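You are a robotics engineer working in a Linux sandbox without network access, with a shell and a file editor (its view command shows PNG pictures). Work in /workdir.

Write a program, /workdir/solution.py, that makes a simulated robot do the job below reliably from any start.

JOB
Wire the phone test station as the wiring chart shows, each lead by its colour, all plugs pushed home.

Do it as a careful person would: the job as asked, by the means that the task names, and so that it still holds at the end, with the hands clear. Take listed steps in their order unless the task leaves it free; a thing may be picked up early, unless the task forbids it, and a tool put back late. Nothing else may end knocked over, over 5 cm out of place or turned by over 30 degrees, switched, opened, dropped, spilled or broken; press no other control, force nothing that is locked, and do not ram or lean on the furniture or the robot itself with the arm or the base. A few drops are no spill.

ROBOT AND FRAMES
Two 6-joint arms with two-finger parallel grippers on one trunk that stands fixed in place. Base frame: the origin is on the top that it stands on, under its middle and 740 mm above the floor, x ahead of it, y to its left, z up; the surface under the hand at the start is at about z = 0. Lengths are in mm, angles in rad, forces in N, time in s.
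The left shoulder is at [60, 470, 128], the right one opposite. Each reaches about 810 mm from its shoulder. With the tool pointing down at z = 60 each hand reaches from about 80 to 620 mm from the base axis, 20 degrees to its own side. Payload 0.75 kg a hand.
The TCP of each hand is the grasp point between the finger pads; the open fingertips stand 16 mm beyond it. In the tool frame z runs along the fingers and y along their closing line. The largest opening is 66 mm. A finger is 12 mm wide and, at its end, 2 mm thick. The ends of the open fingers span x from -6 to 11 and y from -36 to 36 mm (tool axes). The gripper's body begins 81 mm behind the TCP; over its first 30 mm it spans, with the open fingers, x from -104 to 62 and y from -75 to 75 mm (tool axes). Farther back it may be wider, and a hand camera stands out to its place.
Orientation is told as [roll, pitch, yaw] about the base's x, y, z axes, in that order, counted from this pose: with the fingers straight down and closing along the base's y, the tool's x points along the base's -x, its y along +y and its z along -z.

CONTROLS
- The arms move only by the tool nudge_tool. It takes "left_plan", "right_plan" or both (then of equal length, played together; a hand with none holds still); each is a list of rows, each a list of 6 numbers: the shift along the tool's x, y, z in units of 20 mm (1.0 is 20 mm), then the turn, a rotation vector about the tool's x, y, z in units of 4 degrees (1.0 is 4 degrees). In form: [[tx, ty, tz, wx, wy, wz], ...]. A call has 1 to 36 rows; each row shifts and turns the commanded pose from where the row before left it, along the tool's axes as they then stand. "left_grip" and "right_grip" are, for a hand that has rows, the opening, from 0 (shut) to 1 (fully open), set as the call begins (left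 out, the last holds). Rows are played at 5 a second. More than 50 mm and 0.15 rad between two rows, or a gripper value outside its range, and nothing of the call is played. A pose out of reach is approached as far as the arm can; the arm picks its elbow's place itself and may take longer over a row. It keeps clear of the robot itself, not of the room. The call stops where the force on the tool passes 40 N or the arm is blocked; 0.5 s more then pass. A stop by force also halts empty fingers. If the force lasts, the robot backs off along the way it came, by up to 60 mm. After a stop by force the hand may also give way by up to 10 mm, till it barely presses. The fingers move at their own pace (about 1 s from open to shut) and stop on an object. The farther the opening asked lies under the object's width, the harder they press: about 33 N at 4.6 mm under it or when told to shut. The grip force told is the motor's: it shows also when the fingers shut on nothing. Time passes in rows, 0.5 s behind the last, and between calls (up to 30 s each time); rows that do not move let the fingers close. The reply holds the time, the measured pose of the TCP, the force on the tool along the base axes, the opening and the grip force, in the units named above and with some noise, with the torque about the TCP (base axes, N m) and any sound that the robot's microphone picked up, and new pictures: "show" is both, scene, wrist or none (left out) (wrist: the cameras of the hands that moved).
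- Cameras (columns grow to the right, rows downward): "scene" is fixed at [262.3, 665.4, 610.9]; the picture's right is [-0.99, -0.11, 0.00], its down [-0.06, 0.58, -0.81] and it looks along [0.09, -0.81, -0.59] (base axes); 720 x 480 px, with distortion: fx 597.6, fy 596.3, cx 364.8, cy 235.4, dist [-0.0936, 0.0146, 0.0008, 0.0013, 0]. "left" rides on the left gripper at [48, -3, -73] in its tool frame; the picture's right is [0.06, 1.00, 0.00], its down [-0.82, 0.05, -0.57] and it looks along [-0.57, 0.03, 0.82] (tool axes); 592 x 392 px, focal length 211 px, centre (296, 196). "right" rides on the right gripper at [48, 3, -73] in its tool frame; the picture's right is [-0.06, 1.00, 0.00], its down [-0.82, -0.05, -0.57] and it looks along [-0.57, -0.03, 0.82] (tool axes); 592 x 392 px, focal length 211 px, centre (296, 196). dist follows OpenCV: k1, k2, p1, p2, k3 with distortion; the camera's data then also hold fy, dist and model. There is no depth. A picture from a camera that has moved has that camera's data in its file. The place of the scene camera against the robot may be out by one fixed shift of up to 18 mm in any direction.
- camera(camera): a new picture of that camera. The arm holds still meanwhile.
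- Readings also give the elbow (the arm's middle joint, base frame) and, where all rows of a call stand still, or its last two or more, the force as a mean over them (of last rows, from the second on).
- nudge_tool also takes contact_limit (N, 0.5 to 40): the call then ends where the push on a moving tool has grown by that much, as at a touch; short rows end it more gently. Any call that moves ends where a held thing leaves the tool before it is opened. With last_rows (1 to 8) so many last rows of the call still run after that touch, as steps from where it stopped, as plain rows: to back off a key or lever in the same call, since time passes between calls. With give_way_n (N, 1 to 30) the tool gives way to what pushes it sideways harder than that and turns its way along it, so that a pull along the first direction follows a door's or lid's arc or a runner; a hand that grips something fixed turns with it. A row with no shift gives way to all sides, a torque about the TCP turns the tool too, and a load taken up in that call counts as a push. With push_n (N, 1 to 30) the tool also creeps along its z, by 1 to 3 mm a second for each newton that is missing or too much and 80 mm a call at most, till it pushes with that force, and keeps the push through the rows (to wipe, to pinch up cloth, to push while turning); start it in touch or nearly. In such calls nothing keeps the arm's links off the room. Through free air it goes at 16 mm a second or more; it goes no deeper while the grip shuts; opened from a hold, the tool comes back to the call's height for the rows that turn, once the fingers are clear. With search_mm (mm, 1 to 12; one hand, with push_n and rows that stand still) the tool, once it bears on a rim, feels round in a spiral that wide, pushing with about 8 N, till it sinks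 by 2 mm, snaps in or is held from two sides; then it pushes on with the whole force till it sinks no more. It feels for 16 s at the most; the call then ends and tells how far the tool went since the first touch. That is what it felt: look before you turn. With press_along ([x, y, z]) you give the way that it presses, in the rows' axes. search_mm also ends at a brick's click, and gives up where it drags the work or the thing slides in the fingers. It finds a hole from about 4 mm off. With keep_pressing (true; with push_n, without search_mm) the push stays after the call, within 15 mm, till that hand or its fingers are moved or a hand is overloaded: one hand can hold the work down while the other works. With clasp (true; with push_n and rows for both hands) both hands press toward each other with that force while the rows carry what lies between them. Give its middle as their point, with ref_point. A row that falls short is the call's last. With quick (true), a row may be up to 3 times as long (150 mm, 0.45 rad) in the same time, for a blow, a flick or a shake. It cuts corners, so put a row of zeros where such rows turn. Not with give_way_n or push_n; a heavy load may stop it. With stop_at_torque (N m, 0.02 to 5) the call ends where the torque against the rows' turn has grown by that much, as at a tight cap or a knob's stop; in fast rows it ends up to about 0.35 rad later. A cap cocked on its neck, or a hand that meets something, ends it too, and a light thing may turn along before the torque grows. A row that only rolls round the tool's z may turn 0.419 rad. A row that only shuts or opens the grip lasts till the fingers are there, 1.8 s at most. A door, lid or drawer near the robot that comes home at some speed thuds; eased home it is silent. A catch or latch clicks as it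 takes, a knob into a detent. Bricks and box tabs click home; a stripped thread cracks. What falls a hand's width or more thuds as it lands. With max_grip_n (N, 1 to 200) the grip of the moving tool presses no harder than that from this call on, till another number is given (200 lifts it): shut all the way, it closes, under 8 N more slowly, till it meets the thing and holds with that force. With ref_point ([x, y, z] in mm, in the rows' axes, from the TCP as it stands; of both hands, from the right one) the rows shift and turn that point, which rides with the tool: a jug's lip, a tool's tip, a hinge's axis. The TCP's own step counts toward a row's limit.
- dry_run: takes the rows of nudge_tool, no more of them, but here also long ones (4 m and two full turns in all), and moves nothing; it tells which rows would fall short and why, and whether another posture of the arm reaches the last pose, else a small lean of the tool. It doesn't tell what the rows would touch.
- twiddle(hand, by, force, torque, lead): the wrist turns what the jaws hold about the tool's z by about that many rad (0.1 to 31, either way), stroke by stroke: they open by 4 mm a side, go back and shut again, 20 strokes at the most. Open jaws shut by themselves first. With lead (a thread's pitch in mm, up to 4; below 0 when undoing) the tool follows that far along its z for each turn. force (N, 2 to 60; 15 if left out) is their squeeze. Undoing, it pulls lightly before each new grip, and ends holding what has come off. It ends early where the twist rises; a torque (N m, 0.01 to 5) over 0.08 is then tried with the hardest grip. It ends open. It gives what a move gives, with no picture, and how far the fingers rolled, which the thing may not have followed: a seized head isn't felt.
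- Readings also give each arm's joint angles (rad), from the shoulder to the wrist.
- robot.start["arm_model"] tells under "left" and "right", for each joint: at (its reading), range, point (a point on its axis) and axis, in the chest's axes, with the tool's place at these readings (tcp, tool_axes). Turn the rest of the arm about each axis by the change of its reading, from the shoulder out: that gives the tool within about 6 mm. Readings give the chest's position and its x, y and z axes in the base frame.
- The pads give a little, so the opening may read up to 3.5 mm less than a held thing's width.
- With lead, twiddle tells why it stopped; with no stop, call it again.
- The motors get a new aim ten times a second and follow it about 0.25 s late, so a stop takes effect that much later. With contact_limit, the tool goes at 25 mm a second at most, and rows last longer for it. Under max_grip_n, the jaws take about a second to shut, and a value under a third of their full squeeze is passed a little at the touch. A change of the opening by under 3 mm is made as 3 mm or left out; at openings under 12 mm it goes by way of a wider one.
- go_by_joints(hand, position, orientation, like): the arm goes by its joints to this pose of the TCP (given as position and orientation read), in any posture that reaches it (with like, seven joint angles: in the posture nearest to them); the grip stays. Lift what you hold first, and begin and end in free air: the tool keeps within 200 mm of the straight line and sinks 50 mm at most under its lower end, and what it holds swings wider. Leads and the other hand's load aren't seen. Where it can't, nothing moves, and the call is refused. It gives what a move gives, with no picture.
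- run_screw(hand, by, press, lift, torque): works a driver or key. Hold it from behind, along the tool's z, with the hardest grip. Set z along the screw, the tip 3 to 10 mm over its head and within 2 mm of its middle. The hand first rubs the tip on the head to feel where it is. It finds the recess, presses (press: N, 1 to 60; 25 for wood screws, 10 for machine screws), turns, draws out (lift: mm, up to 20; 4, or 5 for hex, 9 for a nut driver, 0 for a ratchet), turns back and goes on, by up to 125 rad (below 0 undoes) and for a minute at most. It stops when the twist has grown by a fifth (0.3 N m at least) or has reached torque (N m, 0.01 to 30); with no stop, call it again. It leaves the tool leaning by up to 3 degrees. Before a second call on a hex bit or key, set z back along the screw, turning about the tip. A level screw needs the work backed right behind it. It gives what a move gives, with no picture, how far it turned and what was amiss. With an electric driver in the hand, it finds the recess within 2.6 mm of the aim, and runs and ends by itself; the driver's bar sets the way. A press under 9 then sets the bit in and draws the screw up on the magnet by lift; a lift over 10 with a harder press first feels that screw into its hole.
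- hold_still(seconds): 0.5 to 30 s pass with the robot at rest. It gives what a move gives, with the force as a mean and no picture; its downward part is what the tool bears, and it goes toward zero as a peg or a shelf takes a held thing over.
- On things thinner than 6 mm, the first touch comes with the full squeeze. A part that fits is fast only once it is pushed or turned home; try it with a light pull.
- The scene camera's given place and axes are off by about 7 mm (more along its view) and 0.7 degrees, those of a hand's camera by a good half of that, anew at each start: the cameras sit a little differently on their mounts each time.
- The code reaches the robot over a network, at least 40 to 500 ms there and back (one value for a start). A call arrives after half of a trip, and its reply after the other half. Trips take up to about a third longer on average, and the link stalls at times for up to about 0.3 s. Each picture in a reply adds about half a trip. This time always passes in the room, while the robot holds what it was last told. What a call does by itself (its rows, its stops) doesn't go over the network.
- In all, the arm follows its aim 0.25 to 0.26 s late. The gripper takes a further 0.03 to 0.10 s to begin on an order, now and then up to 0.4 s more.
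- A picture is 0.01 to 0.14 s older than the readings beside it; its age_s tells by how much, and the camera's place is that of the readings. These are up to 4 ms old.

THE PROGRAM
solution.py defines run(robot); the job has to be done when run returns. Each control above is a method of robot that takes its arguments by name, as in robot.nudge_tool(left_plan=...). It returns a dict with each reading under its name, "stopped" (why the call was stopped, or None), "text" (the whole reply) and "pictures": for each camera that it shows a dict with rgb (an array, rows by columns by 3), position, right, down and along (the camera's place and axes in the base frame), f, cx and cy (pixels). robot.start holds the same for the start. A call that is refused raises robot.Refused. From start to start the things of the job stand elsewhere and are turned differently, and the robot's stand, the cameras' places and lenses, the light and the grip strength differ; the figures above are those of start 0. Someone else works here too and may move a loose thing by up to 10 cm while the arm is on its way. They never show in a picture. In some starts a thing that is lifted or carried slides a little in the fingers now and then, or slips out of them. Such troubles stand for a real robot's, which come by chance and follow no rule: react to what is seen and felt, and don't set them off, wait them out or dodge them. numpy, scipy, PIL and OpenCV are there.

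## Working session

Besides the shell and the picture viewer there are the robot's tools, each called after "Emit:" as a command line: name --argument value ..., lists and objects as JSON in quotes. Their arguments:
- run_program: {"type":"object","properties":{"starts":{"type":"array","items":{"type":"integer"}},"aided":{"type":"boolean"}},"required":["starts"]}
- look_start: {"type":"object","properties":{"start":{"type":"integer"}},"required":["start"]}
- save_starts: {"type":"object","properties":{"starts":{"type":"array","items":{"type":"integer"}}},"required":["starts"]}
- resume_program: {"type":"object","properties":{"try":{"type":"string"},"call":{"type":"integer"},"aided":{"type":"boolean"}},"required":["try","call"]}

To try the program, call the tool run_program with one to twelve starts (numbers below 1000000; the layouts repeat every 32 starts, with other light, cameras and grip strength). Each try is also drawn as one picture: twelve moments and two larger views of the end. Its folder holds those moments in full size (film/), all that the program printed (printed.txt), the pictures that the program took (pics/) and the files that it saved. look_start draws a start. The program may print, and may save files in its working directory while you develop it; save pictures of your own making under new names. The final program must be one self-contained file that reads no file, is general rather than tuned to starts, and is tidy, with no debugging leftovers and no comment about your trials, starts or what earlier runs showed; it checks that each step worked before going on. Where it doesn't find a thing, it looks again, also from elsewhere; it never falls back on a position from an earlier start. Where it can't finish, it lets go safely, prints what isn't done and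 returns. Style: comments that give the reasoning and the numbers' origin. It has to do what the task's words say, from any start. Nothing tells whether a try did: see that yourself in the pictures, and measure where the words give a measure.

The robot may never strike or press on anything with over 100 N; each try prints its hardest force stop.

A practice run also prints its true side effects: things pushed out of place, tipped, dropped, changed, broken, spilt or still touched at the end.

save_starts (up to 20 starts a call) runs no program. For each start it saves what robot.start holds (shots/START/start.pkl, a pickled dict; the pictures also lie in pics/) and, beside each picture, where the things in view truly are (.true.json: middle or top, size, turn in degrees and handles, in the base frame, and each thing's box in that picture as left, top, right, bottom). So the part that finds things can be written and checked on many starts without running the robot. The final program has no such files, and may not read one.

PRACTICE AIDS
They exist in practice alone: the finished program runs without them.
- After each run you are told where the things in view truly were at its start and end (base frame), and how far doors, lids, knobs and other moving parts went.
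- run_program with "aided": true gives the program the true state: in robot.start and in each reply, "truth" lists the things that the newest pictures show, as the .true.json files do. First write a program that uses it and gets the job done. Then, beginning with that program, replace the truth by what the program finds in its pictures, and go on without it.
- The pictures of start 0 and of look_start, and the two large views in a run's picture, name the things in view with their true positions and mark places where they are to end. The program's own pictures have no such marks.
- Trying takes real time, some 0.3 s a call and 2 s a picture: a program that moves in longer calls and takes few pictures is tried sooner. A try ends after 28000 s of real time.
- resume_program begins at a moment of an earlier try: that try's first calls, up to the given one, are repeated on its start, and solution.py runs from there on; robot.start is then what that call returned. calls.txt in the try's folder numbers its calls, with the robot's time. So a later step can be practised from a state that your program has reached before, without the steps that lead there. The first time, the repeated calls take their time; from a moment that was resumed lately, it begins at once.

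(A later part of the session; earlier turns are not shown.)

```bash
cd /workdir && cat src/b_shapes.py src/c_hand.py src/d_world.py
```

```text
# ---------------------------------------------------------------- models of what is seen
# A model is a table of points on a thing's edges. Each row: the point (on the axis of the
# edge's rounding), the normals of the two faces that meet there, the rounding's radius, the
# colour weights under which the inside is higher than the outside, and 1 for a flat border
# (there the second normal points outward in the face).

DARK, WARM, RED, GREEN = (-.33, -.33, -.33), (.7, 0, -.7), (.7, -.7, 0), (-.7, .7, 0)
BLUE, YELLOW, WHITE = (-.7, 0, .7), (.35, .35, -.7), (-1.5, 0, 1.7)
X, Y, Z = np.eye(3)


def edge(start, end, first, second, radius, colour, count, flat=0):
    along = np.linspace(start, end, 2 * count + 1)[1::2]
    return np.hstack([along, np.tile(np.r_[first, second, radius, colour, flat], (count, 1))])


def box_edges(low, high, radius, colour, counts, corner=0.0):
    """The twelve edges of a rounded box; `corner` is a larger radius of the upright ones."""
    low, high, rows = np.array(low, float), np.array(high, float), []
    middle, half, corner = (low + high) / 2, (high - low) / 2, max(corner, radius)
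    for a, b, c in ((0, 1, 2), (1, 2, 0), (2, 0, 1)):
        r = corner if a == 2 else radius
        run = np.eye(3)[a] * (half[a] - (radius if a == 2 else corner))
        for first in (np.eye(3)[b], -np.eye(3)[b]):
            for second in (np.eye(3)[c], -np.eye(3)[c]):
                centre = middle + first * (half[b] - r) + second * (half[c] - r)
                rows.append(edge(centre - run, centre + run, first, second, r, colour, counts[a]))
    return np.vstack(rows)


def panel_edges(near, far, width, height, colour, counts, corner=2.0):
    """The border of a level rectangle, such as a screen."""
    rows = []
    for x, out in ((near, -X), (far, X)):
        rows.append(edge((x, corner - width / 2, height), (x, width / 2 - corner, height),
                         Z, out, 0, colour, counts[1], 1))
    for s in (-1, 1):
        rows.append(edge((near + corner, s * width / 2, height), (far - corner, s * width / 2, height),
                         Z, s * Y, 0, colour, counts[0], 1))
    return np.vstack(rows)


class Device:
    """A box of the station. Its frame: under the middle of the front, x into it, z up."""

    def __init__(self, size, colour, place, screen=None, screen_colour=DARK, foot=0.0,
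                 radius=2.5, corner=0.0):
        depth, width, height = size
        self.low, self.high = np.array([0, -width / 2, foot]), np.array([depth, width / 2, height])
        self.place = place
        parts = [box_edges(self.low, self.high, radius, colour, (12, 12, 2 if foot else 6), corner)]
        if screen is not None:
            parts.append(panel_edges(*screen, height, screen_colour, (8, 10), corner or 2.0))
        self.edges = np.vstack(parts)


def phone(colour, place):
    return Device((152, 76, 48), colour, place, (5, 143.5, 66), -np.array(colour) + np.array(DARK) / 2,
                  foot=33.7, radius=2.0, corner=10.0)


# Sizes and places along the row were measured from hand camera pictures, to about half a millimetre.
DEVICES = {
    "reader": Device((119, 69.5, 56), WARM, 275, (9, 34.5, 55.5)),
    "computer": Device((124, 124, 63), DARK, 160, (27.5, 96, 104.5)),
    "green phone": phone(GREEN, 40),
    "pink phone": phone(RED, -60),
    "meter": Device((69.5, 94, 59), DARK, -175, (15, 54, 74.5)),
    "charger": Device((100, 65.5, 59), WHITE, -275),
}


# ---------------------------------------------------------------- pictures

class View:
    """A hand camera's picture, scaled so that the bench top is (1, 1, 1)."""

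    def __init__(self, picture, free):
        self.f = picture["f"]
        self.centre = np.array([picture["cx"], picture["cy"]]) - 0.5
        self.free = free
        rgb = picture["rgb"].astype(np.float32)
        self.rgb = rgb / bench_colour(rgb, free)
        self.size = np.array(rgb.shape[1::-1])

    def project(self, points):
        """Pixels of points in the camera's frame."""
        return self.centre + self.f * points[..., :2] / np.maximum(points[..., 2:], 1.0)

    def sample(self, pixels, image=None):
        flat = np.asarray(pixels, np.float32).reshape(-1, 2)
        padded = np.zeros((-(-len(flat) // 1024) * 1024 or 1024, 2), np.float32)
        padded[:len(flat)] = flat
        image = self.rgb if image is None else image
        values = cv2.remap(image, padded.reshape(-1, 1024, 2), None, cv2.INTER_LINEAR)
        return values.reshape((-1,) + image.shape[2:])[:len(flat)].reshape(pixels.shape[:-1] + image.shape[2:])

    def sees(self, pixels):
        return self.sample(pixels, self.free) > 0.99

    def without(self, mask):
        """The same picture, with more of it marked as covered."""
        view = copy.copy(self)
        view.free = self.free * (mask < 0.5)
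        return view

    def outline(self, edges, pose):
        """The visible edge points of a model at this pose in the camera's frame: their rows,
        their places in the model, their pixels and the outward directions in the picture."""
        eye = -pose[:3, :3].T @ pose[:3, 3]
        points, first, second, flat = edges[:, :3], edges[:, 3:6], edges[:, 6:9], edges[:, 13] > 0
        tangent = np.cross(first, second)
        ray = points - eye
        ray /= np.linalg.norm(ray, axis=1)[:, None]
        out = np.cross(tangent, ray)
        across = np.linalg.norm(out, axis=1)
        out *= (np.sign(np.sum(out * np.where(flat[:, None], second, first + second), 1))
                / np.maximum(across, 1e-6))[:, None]
        shown = np.where(flat, np.sum(first * ray, 1) < -0.15,
                         (np.sum(out * first, 1) > 0) & (np.sum(out * second, 1) > 0))
        points = points + edges[:, 9:10] * out
        seen = apply(pose, points)
        rows = np.flatnonzero(shown & (across > 0.2) & (seen[:, 2] > 20))
        points, seen = points[rows], seen[rows]
        pixels = self.project(seen)
        run = self.project(seen + tangent[rows] @ pose[:3, :3].T * 0.1) - pixels
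        normals = run[:, ::-1] * [1, -1] / np.maximum(np.linalg.norm(run, axis=1), 1e-9)[:, None]
        outward = self.project(seen + out[rows] @ pose[:3, :3].T * 0.1) - pixels
        return rows, points, pixels, normals * np.sign(np.sum(normals * outward, 1))[:, None]

    def find_edges(self, pixels, normals, colours, reach, least=0.02):
        """For each point, the step in colour nearest to it along its normal: where it lies,
        and whether there is one."""
        steps = np.arange(-reach - 1.5, reach + 1.6, 0.5)
        line = pixels[:, None] + normals[:, None] * steps[:, None]
        side = normals[:, None, ::-1] * [1, -1]
        profile = sum(self.sample(line + k * side) for k in (-1, 0, 1)) / 3
        profile = np.einsum("nsc,nc->ns", profile, colours)
        slope = (profile[:, :-4] - profile[:, 4:]) / 2
        steps = steps[2:-2]
        middle = slope[:, 1:-1]
        peaks = (middle >= slope[:, :-2]) & (middle > slope[:, 2:]) & self.sees(line)[:, 3:-3]
        merit = np.where(peaks, middle, 0) * np.exp(-0.5 * (steps[1:-1] / reach) ** 2 * 2)
        best = merit.argmax(1) + 1
        n = np.arange(len(pixels))
        before, top, after = slope[n, best - 1], slope[n, best], slope[n, best + 1]
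        offset = steps[best] + 0.25 * (before - after) / np.minimum(before - 2 * top + after, -1e-6)
        found = (merit.max(1, initial=0) > 0) & (top > least) & self.sees(pixels)
        return pixels + normals * offset[:, None], found

    def misfit(self, seen, targets, normals):
        """How far points in the camera's frame lie off their edges (pixels), and how that
        changes as they shift along the camera's axes."""
        off = np.sum((self.project(seen) - targets) * normals, 1)
        slope = np.c_[normals, -np.sum(normals * seen[:, :2], 1) / seen[:, 2]] * (self.f / seen[:, 2:])
        return off, slope


def bench_colour(rgb, free):
    """The commonest pale, slightly warm colour in the picture."""
    pixels = rgb[::3, ::3][free[::3, ::3] > 0] + 1
    red, blue = np.log(pixels[:, 0] / pixels[:, 1]), np.log(pixels[:, 2] / pixels[:, 1])
    pale = pixels[(np.abs(red - 0.13) < 0.2) & (np.abs(blue + 0.23) < 0.25) & (pixels[:, 1] > 60)]
    return np.median(pale if len(pale) > 100 else pixels, axis=0).astype(np.float32)


def robust(off, scale):
    """Weights that fade out edges far off the rest."""
    return 1 / (1 + (off / scale) ** 2) ** 2


def hidden(points, eye, low, high):
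    """Whether a box stands between the eye and the points (all in the box's frame)."""
    ray = points - eye
    ray = np.where(np.abs(ray) < 1e-6, 1e-6, ray)
    a, b = (low - eye) / ray, (high - eye) / ray
    enter, leave = np.minimum(a, b).max(1), np.maximum(a, b).min(1)
    return (enter < leave) & (enter < 1) & (leave > 0)


# ---------------------------------------------------------------- hands

# A finger's outline in the tool's frame, y counted outward from half the opening. These corners
# were triangulated from hand camera pictures at several openings, with the tip set 16 mm out.
FINGER_ROOT, TIP_FAR, TIP_NEAR, FINGER_BACK = np.array(
    [[-17.7, 4.9, -40.0], [1.2, 0.0, 14.0], [11.0, 0.6, 16.0], [17.8, 17.7, -20.0]])


def gripper_points(opening):
    """Points on the fingers, the camera and the gripper's body, in the tool's frame."""
    finger = np.array([[11, 2, 16], [1, 2, 14], [15, 10, -2], [-8, 4, -12], [18, 18, -20], [-18, 8, -40], [30, 35, -50]])
    points = np.vstack([finger + Y * opening / 2,
                        [[72, 25, -62], [35, 25, -55], [62, 75, -81], [-20, 75, -81], [-104, 75, -81], [-104, 0, -81]]])
    return np.vstack([points, points * [1, -1, 1]])


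class Hand(Arm):
    """An arm with its camera."""

    def __init__(self, robot, side):
        super().__init__(robot, side)
        self.sign = 1 if side == "left" else -1
        picture = robot.start["pictures"][side]
        axes = np.transpose([picture["right"], picture["down"], picture["along"]])
        self.mount = invert(self.pose) @ frame(Rotation.from_matrix(axes).as_matrix(), picture["position"])

    def finger(self, s):
        corners = np.array([FINGER_ROOT, TIP_FAR, TIP_NEAR, FINGER_BACK])
        return (corners + [0, self.opening / 2, 0]) * [1, s, 1]

    def view(self, margin=2):
        """The newest picture, with the part that the gripper covers marked."""
        picture = self.reply["pictures"][self.side]
        height, width = picture["rgb"].shape[:2]
        covered = np.zeros((height, width), np.uint8)
        for s in (-1, 1):
            seen = apply(invert(self.mount), self.finger(s))
            root, far, near, back = [picture["cx"], picture["cy"]] + picture["f"] * seen[:, :2] / seen[:, 2:] - 0.5
            up = (root - far) / np.linalg.norm(root - far)
            out = (back - near) / np.linalg.norm(back - near)
            # Some 35 pixels beyond the tip the finger's carriage takes over from its back.
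            knee = near + out * 110
            outline = [far + up * 600, far, near, knee, knee + [s * 600, 0], knee + [s * 600, 600]]
            cv2.fillPoly(covered, [np.int32(np.round(np.array(outline) * 16))], 1, shift=4)
        covered[[0, -1]], covered[:, [0, -1]] = 1, 1
        covered = cv2.dilate(covered, np.ones((2 * margin + 1,) * 2, np.uint8))
        return View(picture, (1 - covered).astype(np.float32))

    def finger_points(self):
        """Points on the fingers' outline, the outline's run there, and a way that is outward."""
        points, runs, outs = [], [], []
        for s in (-1, 1):
            root, far, near, back = self.finger(s)
            for a, b, count, out in ((far, root, 14, (-s, 0)), (near, far, 4, (-s, 0)),
                                     (near, (near + back) / 2, 10, (0, -1))):
                points += list(np.linspace(a, b, count + 2)[1:-1])
                runs += [(b - a) / np.linalg.norm(b - a)] * count
                outs += [out] * count
        return np.array(points), np.array(runs), np.array(outs)

    def find_mount(self):
        """Fits the camera's place to the fingers' outline: it is told up to 8 mm wrong."""
        picture = self.reply["pictures"][self.side]
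        view = View(picture, np.pad(np.ones(np.subtract(picture["rgb"].shape[:2], 2), np.float32), 1))
        points, runs, outs = self.finger_points()
        seen = apply(invert(self.mount), points)
        run = view.project(seen + 0.1 * runs @ self.mount[:3, :3]) - view.project(seen)
        normals = run[:, ::-1] * [1, -1] / np.linalg.norm(run, axis=1)[:, None]
        normals *= np.sign(np.sum(normals * outs, 1))[:, None]
        steps = np.arange(-12, 12.1, 1.0)
        shifts = np.stack(np.meshgrid(steps, steps, steps), -1).reshape(-1, 1, 3)
        pixels = view.project(seen + shifts)
        grey = np.minimum(view.rgb.mean(2), 0.7)
        contrast = view.sample(pixels + 2 * normals, grey) - view.sample(pixels - 2 * normals, grey)
        shift = shifts[contrast.sum(1).argmax(), 0]
        for reach in (4, 3, 2, 2):
            targets, found = view.find_edges(view.project(seen + shift), normals,
                                             np.tile(DARK, (len(seen), 1)), reach, 0.08)
            off, slope = view.misfit(seen + shift, targets, normals)
            weights = found * robust(off, reach / 2)
            shift = shift - np.linalg.solve(slope.T * weights @ slope + 0.01 * np.eye(3), slope.T * weights @ off)
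        share = np.mean(found & (np.abs(off) < 0.8))
        if share > 0.6:
            self.mount = shifted(self.mount, -self.mount[:3, :3] @ shift)
        return share


# ---------------------------------------------------------------- the map

class World:
    """Where the station stands and how far each hand truly is from its readings.

    One Kalman filter holds both. Its state: the station's x, y and heading, then for each arm
    six joint offsets and a rest of shift and turn that changes as the arm moves.
    """

    OFFSETS = np.radians([0.7, 0.7, 0.7, 3.0, 3.0, 3.0])
    REST = np.r_[3.0, 3.0, 3.0, np.radians([0.7, 0.7, 0.7])]

    def __init__(self, hands):
        self.first = {hand.side: 3 + 12 * k for k, hand in enumerate(hands)}
        self.state = np.r_[400.0, np.zeros(26)]
        self.spread = np.diag(np.r_[150.0, 150.0, 0.2, np.tile(np.r_[self.OFFSETS, self.REST], 2)] ** 2)
        self.last = {hand.side: hand.pose for hand in hands}

    @property
    def station(self):
        return frame(about_z(self.state[2]), (*self.state[:2], 0))

    def devices(self):
        return {name: self.station @ shifted(np.eye(4), Y * device.place) for name, device in DEVICES.items()}

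    def tool(self, hand):
        """The tool's true pose."""
        errors = self.state[self.first[hand.side]:][:12]
        return moved(hand.forward(hand.q + errors[:6])[0], errors[6:])

    def camera(self, hand):
        return self.tool(hand) @ hand.mount

    def reading(self, hand, pose, q):
        """The joint readings near q at which the tool truly has this pose, or None."""
        errors = self.state[self.first[hand.side]:][:12]
        q = hand.inverse(moved(pose, -errors[6:]), q + errors[:6])
        return None if q is None else q - errors[:6]

    def catch_up(self, hand):
        """The farther the arm has gone, the less is known about the rest of its error."""
        step = gap(self.last[hand.side], hand.pose)
        self.last[hand.side] = hand.pose
        doubt = 1 - np.exp(-(np.linalg.norm(step[:3]) + 200 * np.linalg.norm(step[3:]) + 3) / 400)
        rest = self.first[hand.side] + 6 + np.arange(6)
        keep = np.ones(len(self.state))
        keep[rest] = np.sqrt(1 - doubt)
        self.state = self.state * keep
        self.spread = self.spread * np.outer(keep, keep)
        self.spread[rest, rest] += doubt * self.REST ** 2

    def match(self, view, camera, poses, reach):
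        """The devices' visible edge points (in the station's frame), where the picture has an
        edge near each, its normal, and whether there was one."""
        parts = []
        for name, pose in poses.items():
            rows, points, pixels, normals = view.outline(DEVICES[name].edges, invert(camera) @ pose)
            clear = view.sees(pixels)
            for other in poses:
                if other != name:
                    into = invert(poses[other])
                    clear &= ~hidden(apply(into @ pose, points), apply(into, camera[:3, 3]),
                                     DEVICES[other].low - 1, DEVICES[other].high + 1)
            parts.append(np.c_[points + Y * DEVICES[name].place, pixels, normals, DEVICES[name].edges[rows, 10:13]][clear])
        points, pixels, normals, colours = np.split(np.vstack(parts), [3, 5, 7], axis=1)
        targets, found = view.find_edges(pixels, normals, colours, reach)
        return points, targets, normals, found

    def rough_places(self, view, camera):
        """Slides each device's outline over the bench and takes the best-fitting row of them."""
        into = invert(camera)
        xs, ys = np.arange(240, 580, 4.0), np.arange(-560, 560, 4.0)
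        soft = cv2.GaussianBlur(view.rgb, (0, 0), 1.2)
        scores = {}
        for name, device in DEVICES.items():
            score = np.zeros((len(xs), len(ys)), np.float32)
            # The outline changes with the view, so it is drawn anew for each tile of places.
            for i in range(0, len(xs), 17):
                for j in range(0, len(ys), 14):
                    grid = np.stack(np.meshgrid(xs[i:i + 17], ys[j:j + 14], [0.0], indexing="ij"), -1)[:, :, 0]
                    if abs(grid[..., 1].mean() - device.place) > 260:
                        continue
                    rows, points, _, normals = view.outline(device.edges[::2], into @ frame(np.eye(3), grid.mean((0, 1))))
                    pixels = view.project(apply(into, grid[:, :, None] + points))
                    step = view.sample(pixels - 2 * normals, soft) - view.sample(pixels + 2 * normals, soft)
                    step = np.sum(step * device.edges[::2][rows, 10:13], -1)
                    score[i:i + 17, j:j + 14] = np.sum(np.clip(step / 0.2, -1, 1) * view.sees(pixels), -1) / max(len(rows), 1)
            scores[name] = score
        names = list(DEVICES)
        window = np.ones((13, 13), np.uint8)      # a device is within 24 mm of where its neighbour says
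        gaps = [int(round((DEVICES[a].place - DEVICES[b].place) / 4)) for a, b in zip(names, names[1:])]
        totals = [scores[names[0]]]
        for name, cells in zip(names[1:], gaps):
            totals.append(scores[name] + np.roll(cv2.dilate(totals[-1], window), -cells, 1))
        allowed, places = np.ones_like(totals[0]), {}
        for name, total, cells in zip(names[::-1], totals[::-1], gaps[::-1] + [0]):
            i, j = np.unravel_index(np.where(allowed > 0, total, -9).argmax(), total.shape)
            if scores[name][i, j] > 0.2:
                places[name] = frame(np.eye(3), (xs[i], ys[j], 0))
            allowed = np.zeros_like(total)
            allowed[i, j] = 1
            allowed = np.roll(cv2.dilate(allowed, window), cells, 1)
        return places

    def equations(self, hand, view, spots, targets, normals):
        """The misfit of points of the station and its slope against the state."""
        tool = self.tool(hand)
        camera, spots = tool @ hand.mount, apply(self.station, spots)
        off, slope = view.misfit(apply(invert(camera), spots), targets, normals)
        slope = slope @ camera[:3, :3].T
        full, h = np.zeros((len(off), len(self.state))), self.first[hand.side]
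        full[:, :2], full[:, 2] = slope[:, :2], np.cross(spots - self.station[:3, 3], slope)[:, 2]
        full[:, h + 6:h + 12] = -np.c_[slope, np.cross(spots - tool[:3, 3], slope)]
        full[:, h:h + 6] = full[:, h + 6:h + 12] @ hand.forward(hand.q + self.state[h:h + 6])[1]
        return off, full

    def observe(self, hand, view, reaches=(6, 4, 3, 2, 2), rough=None, least=0.5):
        """Updates the map from a picture, if at least that share of the edges then fits.
        `rough` is a first match that doesn't rest on the map."""
        self.catch_up(hand)
        before, known = self.state, np.linalg.inv(self.spread)
        for reach in reaches:
            points, targets, normals, found = rough or self.match(view, self.camera(hand), self.devices(), reach)
            for scale in ((1e3, 1e3, 30, 12, reach) if rough else (reach, reach / 2)):
                off, slope = self.equations(hand, view, points, targets, normals)
                # Neighbouring points share their errors, so each counts as good to a pixel only.
                weights = found * robust(off, scale)
                information = known + slope.T * weights @ slope
                self.state = self.state + np.linalg.solve(information, known @ (before - self.state) - slope.T * weights @ off)
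            rough = None
        fitting = np.sum(found & (np.abs(off) < 1.0))
        self.fit = int(fitting), len(off)  # DEV
        if fitting < max(15, least * len(off)):
            self.state = before
            return False
        self.spread = np.linalg.inv(information)
        return True

    def survey(self, hand, view):
        """Finds the station in a picture whose pose may be several degrees off."""
        for pitch, yaw in ((0, 0), (0, 1), (0, -1), (1, 0), (-1, 0), (1, 1), (-1, -1), (1, -1), (-1, 1)):
            camera = moved(self.camera(hand), np.r_[0, 0, 0, 0, 0.07 * pitch, 0.12 * yaw])
            places = self.rough_places(view, camera)
            if len(places) >= 3 and self.observe(hand, view, (6, 8, 6, 5, 4, 3, 2, 2),
                                                 self.match(view, camera, places, 6), 0.7):
                return True
        return False
```

```bash
cd /workdir && cat src/e_plugs.py src/f_sockets.py
```

```text
# ---------------------------------------------------------------- plugs and cables

RELIEF, CABLE = 10.0, 3.5       # the strain relief's length and the cable's thickness


class Kind:
    """A size of plug. Its frame: the middle of the body's front, x along the nose, z up."""

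    def __init__(self, name, length, width, height, nose):
        self.name, self.length, self.width, self.height, self.nose = name, length, width, height, nose
        self.low, self.high = np.array([-length, -width / 2, -height / 2]), np.array([0, width / 2, height / 2])
        # Corner points of the body, less its rounding, and of the strain relief.
        ring = np.array([[0, np.cos(a), np.sin(a)] for a in np.arange(12) * np.pi / 6])
        self.parts = [np.vstack([lattice(*zip(self.low + cut, self.high - cut)) for cut in 0.8 * (1 - np.eye(3))]),
                      np.vstack([3.25 * ring - length * X, 2.25 * ring - (length + RELIEF) * X])]

    def edges(self, colour):
        """The body's edges and those of the strain relief, which tapers from 6.5 to 4.5 mm."""
        parts = [box_edges(self.low, self.high, 1.2, colour, (8, 6, 2))]
        for back, radius in ((3, 2.95), (5, 2.75), (7, 2.55), (9, 2.35)):
            spot = (-self.length - back, 0, 0)
            parts += [edge(spot, spot, a, b, radius, colour, 1) for a in (Y, -Y) for b in (Z, -Z)]
        return np.vstack(parts)


WIDE, NARROW = Kind("wide", 24, 17, 9, 9), Kind("narrow", 23, 12, 8, 7)
LEADS = {"yellow": YELLOW, "black": DARK, "red": RED, "blue": BLUE}
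PLUG_EDGES = {(colour, kind): kind.edges(LEADS[colour]) for colour in LEADS for kind in (WIDE, NARROW)}


class Plug:
    def __init__(self, colour, kind, pose, merit=1.0):
        self.colour, self.kind, self.pose, self.merit = colour, kind, pose, merit

    @property
    def middle(self):
        return apply(self.pose, (-self.kind.length / 2, 0, 0))

    @property
    def heading(self):
        return np.arctan2(self.pose[1, 0], self.pose[0, 0])

    @property
    def foot(self):
        """A level frame under the body's front."""
        return frame(about_z(self.heading), (*self.pose[:2, 3], self.middle[2] - self.kind.height / 2))

    def at(self, pose, merit=1.0):
        return Plug(self.colour, self.kind, pose, merit)

    def outline(self, view, pose):
        """The outline at this pose in the camera's frame, less what the plug itself covers."""
        edges, kind = PLUG_EDGES[self.colour, self.kind], self.kind
        rows, points, pixels, normals = view.outline(edges, pose)
        eye = invert(pose)[:3, 3]
        beyond = points + 60 * (points - eye) / np.linalg.norm(points - eye, axis=1)[:, None]
        relief = edges[rows, 9] > 2
        clear = np.where(relief, ~hidden(beyond, eye, kind.low - 0.8, kind.high + 0.8),
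                         ~hidden(beyond, eye, np.array([-kind.length - 40, -3.6, -3.6]),
                                 np.array([-kind.length, 3.6, 3.6])))
        return points[clear], pixels[clear], normals[clear]


def likeness(rgb, colour):
    """From 0 to 1, how much each pixel has a lead's colour."""
    red, green, blue = np.moveaxis(rgb, -1, 0)
    top = rgb.max(-1)
    if colour == "black":
        return np.clip((0.68 - top) / 0.3, 0, 1) * np.clip(2 - 5 * (top - rgb.min(-1)) / (top + 0.15), 0, 1)
    lead = {"yellow": np.minimum(red, green) - blue, "red": red - np.maximum(green, blue),
            "blue": blue - np.maximum(red, green)}[colour]
    return np.clip((lead / (top + 0.15) - 0.08) / 0.27, 0, 1)


def disc(size):
    return cv2.getStructuringElement(cv2.MORPH_ELLIPSE, (size, size))


class Sight:
    """What a picture shows of the leads, given the camera's pose."""

    def __init__(self, view, camera, devices):
        self.view, self.camera, self.into = view, camera, invert(camera)
        self.like = {colour: np.float32(likeness(view.rgb, colour)) for colour in LEADS}
        rays = np.c_[(lattice(*(np.arange(0, n, 2) for n in view.size)) - view.centre) / view.f,
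                     np.ones(view.size.prod() // 4)] @ camera[:3, :3].T
        bench = rays[:, 2] < -0.1
        ground = camera[:3, 3] + rays * (camera[2, 3] / np.maximum(-rays[:, 2], 0.1))[:, None]
        for name, pose in devices.items():
            bench &= ~hidden(apply(invert(pose), ground), apply(invert(pose), camera[:3, 3]),
                             DEVICES[name].low * [1, 1, 0] - 3, DEVICES[name].high + 3)
        self.bench = view.free * np.kron(bench.reshape(view.size // 2).T, np.ones((2, 2), np.float32))
        # Shadows and the mat are dark too, but broader than any plug.
        black = self.like["black"] - cv2.morphologyEx(self.like["black"] * self.bench, cv2.MORPH_OPEN, np.ones((41, 41)))
        self.slim = {colour: like * self.bench for colour, like in {**self.like, "black": black}.items()}
        self.leads = {**self.slim, "black": 2 * self.slim["black"] - 1}

    def pixels(self, points):
        return self.view.project(apply(self.into, points))

    def read(self, image, points):
        return self.view.sample(self.pixels(points), image)

    def foreign(self, colour):
        """Where other leads lie on the bench."""
        others = np.max([like for other, like in self.leads.items() if other != colour], 0)
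        return np.uint8((others > 0.5) & (others > self.like[colour]))

    def past_others(self, colour):
        """The picture less what other leads cover, with their blurred rims."""
        return self.view.without(cv2.dilate(cv2.morphologyEx(self.foreign(colour), cv2.MORPH_OPEN, disc(3)), disc(3)))

    def slide(self, view, plug, shifts):
        """Slides the outline by these shifts in the plug's axes, to where it best parts the
        lead's colour from the rest."""
        local, like = self.into @ plug.pose, self.like[plug.colour]
        points, _, normals = plug.outline(view, local)
        pixels = view.project(apply(local, points + shifts[:, None]))
        step = max(1.3, 1.5 * view.f / max(local[2, 3], 20)) * normals
        contrast = (view.sample(pixels - step, like) - view.sample(pixels + step, like)) * view.sees(pixels)
        score = contrast.sum(1) / max(len(points), 1)
        return plug.at(plug.pose @ shifted(np.eye(4), shifts[score.argmax()]), score.max())

    def fit(self, view, plug, doubt, reaches=(3, 2, 2), first=None):
        """Fits a plug's pose to its edges, beginning at `first`. The rows of `doubt` are the
        ways in which it may be off, in its own axes. The merit is the share of edges that fit."""
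        known, start = np.linalg.inv(doubt.T @ doubt), self.into @ plug.pose
        change = np.zeros(6) if first is None else gap(np.eye(4), invert(plug.pose) @ first.pose)
        for reach in reaches:
            points, pixels, normals = plug.outline(view, start @ moved(np.eye(4), change))
            visible = view.sees(pixels)
            if visible.sum() < 6:
                return plug.at(plug.pose, 0.0)
            targets, found = view.find_edges(pixels, normals, np.tile(LEADS[plug.colour], (len(points), 1)), reach, 0.04)
            for scale in (reach, reach / 2):
                now = start @ moved(np.eye(4), change)
                off, slope = view.misfit(apply(now, points), targets, normals)
                slope = slope @ now[:3, :3]
                slope = np.c_[slope, np.cross(points, slope)]
                weights = found * robust(off, scale) / 0.6 ** 2
                change = change - np.linalg.solve(known + slope.T * weights @ slope, known @ change + slope.T * weights @ off)
        return plug.at(plug.pose @ moved(np.eye(4), change), np.sum(found & (np.abs(off) < 0.9)) / visible.sum())

    def judge(self, view, plug):
        """From 0 to 1: colour inside the outline, none outside it, and a cable that leaves at the back."""
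        local, like = self.into @ plug.pose, self.like[plug.colour]
        points, pixels, normals = plug.outline(view, local)
        step = max(1.3, 1.2 * view.f / max(local[2, 3], 20)) * normals
        seen = view.sees(pixels + step)
        if len(seen) == 0 or seen.mean() < 0.35 or self.view.sees(pixels + step).mean() < 0.55:
            return plug.at(plug.pose, 0.0)
        contrast = (view.sample(pixels - step, like) - view.sample(pixels + step, like))[seen].mean()
        fan = np.radians(np.arange(-40, 41, 8))[:, None, None]
        cable = (-plug.kind.length - RELIEF, 0, -1.5) + np.array([3, 7, 11, 15])[:, None] * (np.sin(fan) * Y - np.cos(fan) * X)
        cable = view.project(apply(local, cable))
        tail = np.where(view.sees(cable), view.sample(cable, like), 0.5).mean(1).max()
        return plug.at(plug.pose, contrast * (0.6 + 0.4 * min(1.0, tail / 0.6)) * (1 + plug.merit) / 2
                       * min(1.0, 0.65 + 0.5 * seen.mean()))

    def find(self, colour):
        """The plugs of one colour that lie on the bench within 300 mm of the camera, best first."""
        view = self.past_others(colour)
        eye, steps = self.camera[:3, 3], np.arange(-270, 270, 1.5)
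        grid = lattice(eye[0] + steps, eye[1] + steps, [6]).reshape(len(steps), -1, 3)
        near = np.linalg.norm(grid - eye, axis=-1) < 300
        flat = np.float32(self.read(self.slim[colour], grid) * near)
        covered = self.read(self.view.free - view.free, grid)
        flat = np.maximum(flat, np.minimum(cv2.morphologyEx(flat, cv2.MORPH_CLOSE, disc(9)), covered))
        # A body fills a 7 mm square, which no cable does, but not much of a 45 mm square.
        thick = cv2.GaussianBlur(cv2.erode(flat, np.ones((5, 5))), (0, 0), 3) - cv2.blur(flat, (31, 31)) * 0.6
        peaks = np.argwhere((thick > 0.05) & (thick >= cv2.dilate(thick, np.ones((15, 15)))))
        shifts, doubt = lattice(np.arange(-8, 8.1, 2), np.arange(-4.5, 4.6, 1.5), [0]), np.diag([5, 5, 0.3, 0.03, 0.02, 0.3])
        plugs = []
        self.dbg = flat, thick, peaks  # DEV
        for i, j in sorted(peaks, key=lambda peak: -thick[tuple(peak)])[:12]:
            trials = []
            for kind in (WIDE, NARROW):
                poses = [frame(about_z(heading), (*grid[i, j, :2], kind.height / 2)) @ along(kind.length / 2)
                         for heading in np.radians(np.arange(0, 360, 10))]
                slid = [self.slide(view, Plug(colour, kind, pose), shifts) for pose in poses]
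                best = int(np.argmax([plug.merit for plug in slid]))
                opposite = max((slid[(best + k) % 36] for k in (17, 18, 19)), key=lambda plug: plug.merit)
                trials += [self.judge(view, self.fit(view, plug, doubt)) for plug in (slid[best], opposite)]
            plugs.append(max(trials, key=lambda plug: plug.merit))
        return sorted(plugs, key=lambda plug: -plug.merit)

    def track(self, plug, reach, height):
        """Finds a plug again within `reach` of where it was seen; `height` is the doubt in its z."""
        view, steps = self.past_others(plug.colour), np.arange(-reach, reach + 0.1, 1.0)
        slid = self.slide(view, plug, lattice(steps, steps, [0]))
        return self.judge(view, self.fit(view, slid, np.diag([3, 3, height, 0.05, 0.03, 0.08]), (4, 3, 2, 2)))

    def in_socket(self, plug):
        """Finds a plug that is home at this pose, or stands out from there by up to its nose's length."""
        view = self.past_others(plug.colour)
        slid = self.slide(view, plug, lattice(np.arange(-plug.kind.nose - 1, 1.1, 0.5), (-1, 0, 1), [0]))
        return self.judge(view, self.fit(view, slid, np.diag([2, 1, 0.2, 0.02, 0.02, 0.03])))

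    def between_pads(self, plug):
        """Fits a held plug, first by its silhouette and then by its edges. The pads let it shift
        along them and pitch, and its stiff cable may have lifted its tail by 20 degrees."""
        local, kind = self.into @ plug.pose, plug.kind
        corner = np.int32(self.view.project(apply(local, (-14, 0, 0)))) - 50
        window = np.s_[corner[1]:corner[1] + 100, corner[0]:corner[0] + 100]
        # Black shows only against the bench.
        view = self.past_others(plug.colour).without(1 - self.bench if plug.colour == "black" else 0 * self.bench)
        evidence = ((2 * self.like[plug.colour] - 1) * view.free)[window]
        # The cable goes on where the strain relief ends, so a stripe as wide as it tells nothing.
        stripe = self.view.project(apply(local, lattice((-14, -45), (-2, 2), [0]))) - corner
        cv2.fillConvexPoly(evidence, cv2.convexHull(np.int32(np.round(stripe))), 0)
        evidence = cv2.resize(evidence, None, fx=4, fy=4)
        # The picture tells only the shift across the line of sight. It is shared out between
        # x and z by how unsure each is, about 2 and 1 mm.
        across = np.cross(apply(invert(plug.pose), self.camera[:3, 3]) + 10 * X, Y)
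        across /= np.linalg.norm(across)
        shift = across * [4, 0, 1]
        ways = np.array([np.r_[shift / (shift @ across), 0, 0, 0], np.r_[0, 0, -4, 0, 1, 0] * 0.07])

        def score(change):
            shape = np.zeros(evidence.shape, np.uint8)
            for part in kind.parts:
                pixels = self.view.project(apply(local @ moved(np.eye(4), change), part)) - corner
                cv2.fillConvexPoly(shape, cv2.convexHull(np.int32(np.round(4 * pixels + 1.5))), 1)
            return evidence[shape > 0].sum() / 16 - 2 * np.sum((change[[0, 2, 4]] / [2, 1.2, 0.2]) ** 2)

        best = max(lattice(np.arange(-7, 7.1), np.arange(-7, 9)) @ ways, key=score)
        for step in (0.4, 0.15):
            best = max(best + lattice(*[np.arange(-2, 3) * step] * 2) @ ways, key=score)
        self.rough = plug.at(plug.pose @ moved(np.eye(4), best), score(best))  # DEV
        doubt = np.vstack([ways, np.diag([0.05, 0.4, 0.05, 0.01, 0.001, 0.015])])
        return self.fit(view, plug.at(plug.pose @ moved(np.eye(4), best)), doubt, (2, 2))

    def trail(self, plug, count=40):
        """Follows the plug's cable over the bench in steps of 4 mm, as far as it shows."""
        own = np.where(self.bench > 0, np.maximum(self.like[plug.colour], 0.4 * self.foreign(plug.colour)), 0.4)
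        own = cv2.GaussianBlur(np.float32(own), (0, 0), 1.2)
        paths = np.array([[[*apply(plug.pose, (2 - plug.kind.length - RELIEF, 0, 0))[:2], 2.5]]])
        headings, totals, bends = np.array([plug.heading + np.pi]), np.zeros(1), np.linspace(-0.3, 0.3, 7)
        for _ in range(count):
            headings = (headings[:, None] + bends).ravel()
            paths = np.repeat(paths, len(bends), 0)
            ends = paths[:, -1] + 4 * np.c_[np.cos(headings), np.sin(headings), 0 * headings]
            totals = (totals[:, None] - 4 * bends ** 2).ravel() + self.read(own, ends)
            order = np.argsort(-totals)
            # Of paths that have come to the same place and heading, only the best goes on.
            _, firsts = np.unique(np.round(np.c_[ends[:, :2] / 0.7, headings / 0.1])[order], axis=0, return_index=True)
            best = order[np.sort(firsts)[:120]]
            paths, headings, totals = np.concatenate([paths, ends[:, None]], 1)[best], headings[best], totals[best]
        lost = np.flatnonzero(np.convolve(self.read(own, paths[0]) < 0.25, np.ones(2), "valid") > 1)
        return paths[0][:max(2, lost[0])] if len(lost) else paths[0]

    def clutter(self, plug=None, trail=None):
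        """Where the picture shows any lead, less this plug and the first stretch of its cable."""
        if plug is None:
            return np.float32(np.max(list(self.leads.values()), 0) > 0.5)
        kind, own = plug.kind, np.zeros(self.bench.shape, np.uint8)
        for front, back, half in ((kind.nose + 1.5, 0, kind.width / 2), (1.5, -kind.length - 1.5, kind.width / 2 + 1.5),
                                  (0, -kind.length - RELIEF - 2, 5)):
            corners = apply(plug.pose, lattice((front, back), (-half, half), (-kind.height / 2, kind.height / 2)))
            cv2.fillConvexPoly(own, cv2.convexHull(np.int32(np.round(self.pixels(corners)))), 1)
        for start, end, depth in zip(trail, trail[1:], apply(self.into, trail)[:, 2]):
            ends = np.int32(np.round(self.pixels(np.array([start, end]))))
            cv2.line(own, *map(tuple, ends.tolist()), 1, int(2 * CABLE * self.view.f / max(depth, 40)) + 1)
        foreign = self.foreign(plug.colour)
        if plug.colour != "black":
            # The plug's own nose and shadow are dark, but they don't reach on beyond it as a black cable does.
            black = np.uint8(self.leads["black"] > 0.5)
            count, labels = cv2.connectedComponents(black)
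            stray = np.bincount(labels[(own == 0) & (black > 0)], minlength=count) < 40
            foreign[stray[labels] & (black > 0)] = 0
        return np.float32((foreign > 0) | (self.leads[plug.colour] > 0.5) & (own == 0))


# ---------------------------------------------------------------- sockets

class Socket:
    """A socket 40 mm over the bench. Its frame: the middle of the mouth, x inward, z up."""

    MOUTHS = {WIDE: (13.6, 6.0), NARROW: (9.5, 3.8)}      # inside a bright rim 0.7 mm wide

    def __init__(self, name, device, offset, kind):
        self.name, self.device, self.kind = name, device, kind
        self.place = frame(np.eye(3), (0, DEVICES[device].place + offset, 40.0))

    def find(self, view, camera, pose, reach=3.0):
        """The pose, shifted on the device's front to where the picture shows rim and hole, or None."""
        grain, margin = 0.2, 2.4
        half = np.array(self.MOUTHS[self.kind]) / 2
        local = invert(camera) @ pose
        cells, spare = np.int32((half + margin) / grain), int(reach / grain)
        y, z = np.meshgrid(*(np.arange(-n - spare, n + spare + 1) * grain for n in cells), indexing="ij")
        pixels = view.project(apply(local, np.stack([0 * y, y, z], -1)))
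        patch, covered = view.sample(pixels), np.float32(~view.sees(pixels))
        # The picture is blurred by most of a pixel, which is more along the foreshortened way.
        blur = [0.7 / np.linalg.norm(np.diff(pixels, axis=axis), axis=-1).mean() for axis in (1, 0)]
        inner = np.s_[spare:-spare, spare:-spare]
        hole, outer = (cv2.GaussianBlur(np.float32(np.clip((half[0] + rim - np.abs(y[inner])) / grain + 0.5, 0, 1)
                                                   * np.clip((half[1] + rim - np.abs(z[inner])) / grain + 0.5, 0, 1)),
                                        (0, 0), blur[0], sigmaY=blur[1]) for rim in (0, 0.7))
        shapes = np.array([hole, outer - hole])
        shapes -= shapes.mean((1, 2), keepdims=True)
        ones = np.ones_like(hole)
        sums = np.array([[cv2.matchTemplate(plane, shape, cv2.TM_CCORR) for plane in cv2.split(patch)] for shape in shapes])
        levels = np.einsum("ab,bcij->acij", np.linalg.inv(np.einsum("aij,bij->ab", shapes, shapes)), sums)
        explained = np.sum(levels * sums, (0, 1))
        total = sum(cv2.matchTemplate(plane ** 2, ones, cv2.TM_CCORR)
                    - cv2.matchTemplate(plane, ones, cv2.TM_CCORR) ** 2 / ones.size for plane in cv2.split(patch))
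        score = explained / (total + 1e-4 * ones.size) * (np.sum(levels[1] - levels[0], 0) > 0)
        i, j = np.unravel_index(score.argmax(), score.shape)
        self.score = score[i, j]  # DEV
        if score[i, j] < 0.45 or not (0 < i < 2 * spare and 0 < j < 2 * spare) \
                or cv2.matchTemplate(covered, ones, cv2.TM_CCORR)[i, j] > 0.05 * ones.size:
            return None
        fine = [0.5 * (a - c) / (a - 2 * b + c) for a, b, c in (score[i - 1:i + 2, j], score[i, j - 1:j + 2])]
        return pose @ shifted(np.eye(4), np.r_[0, np.array([i, j]) - spare + fine] * grain)


SOCKETS = {socket.name: socket for socket in (
    Socket("battery reader LINK", "reader", 0, NARROW),
    Socket("computer READER", "computer", 28, WIDE),
    Socket("computer PHONE", "computer", -28, WIDE),
    Socket("green phone", "green phone", 0, NARROW),
    Socket("pink phone", "pink phone", 0, NARROW),
    Socket("meter OUT", "meter", 24, WIDE),
    Socket("meter IN", "meter", -24, NARROW),
    Socket("charger POWER", "charger", 0, WIDE))}
```

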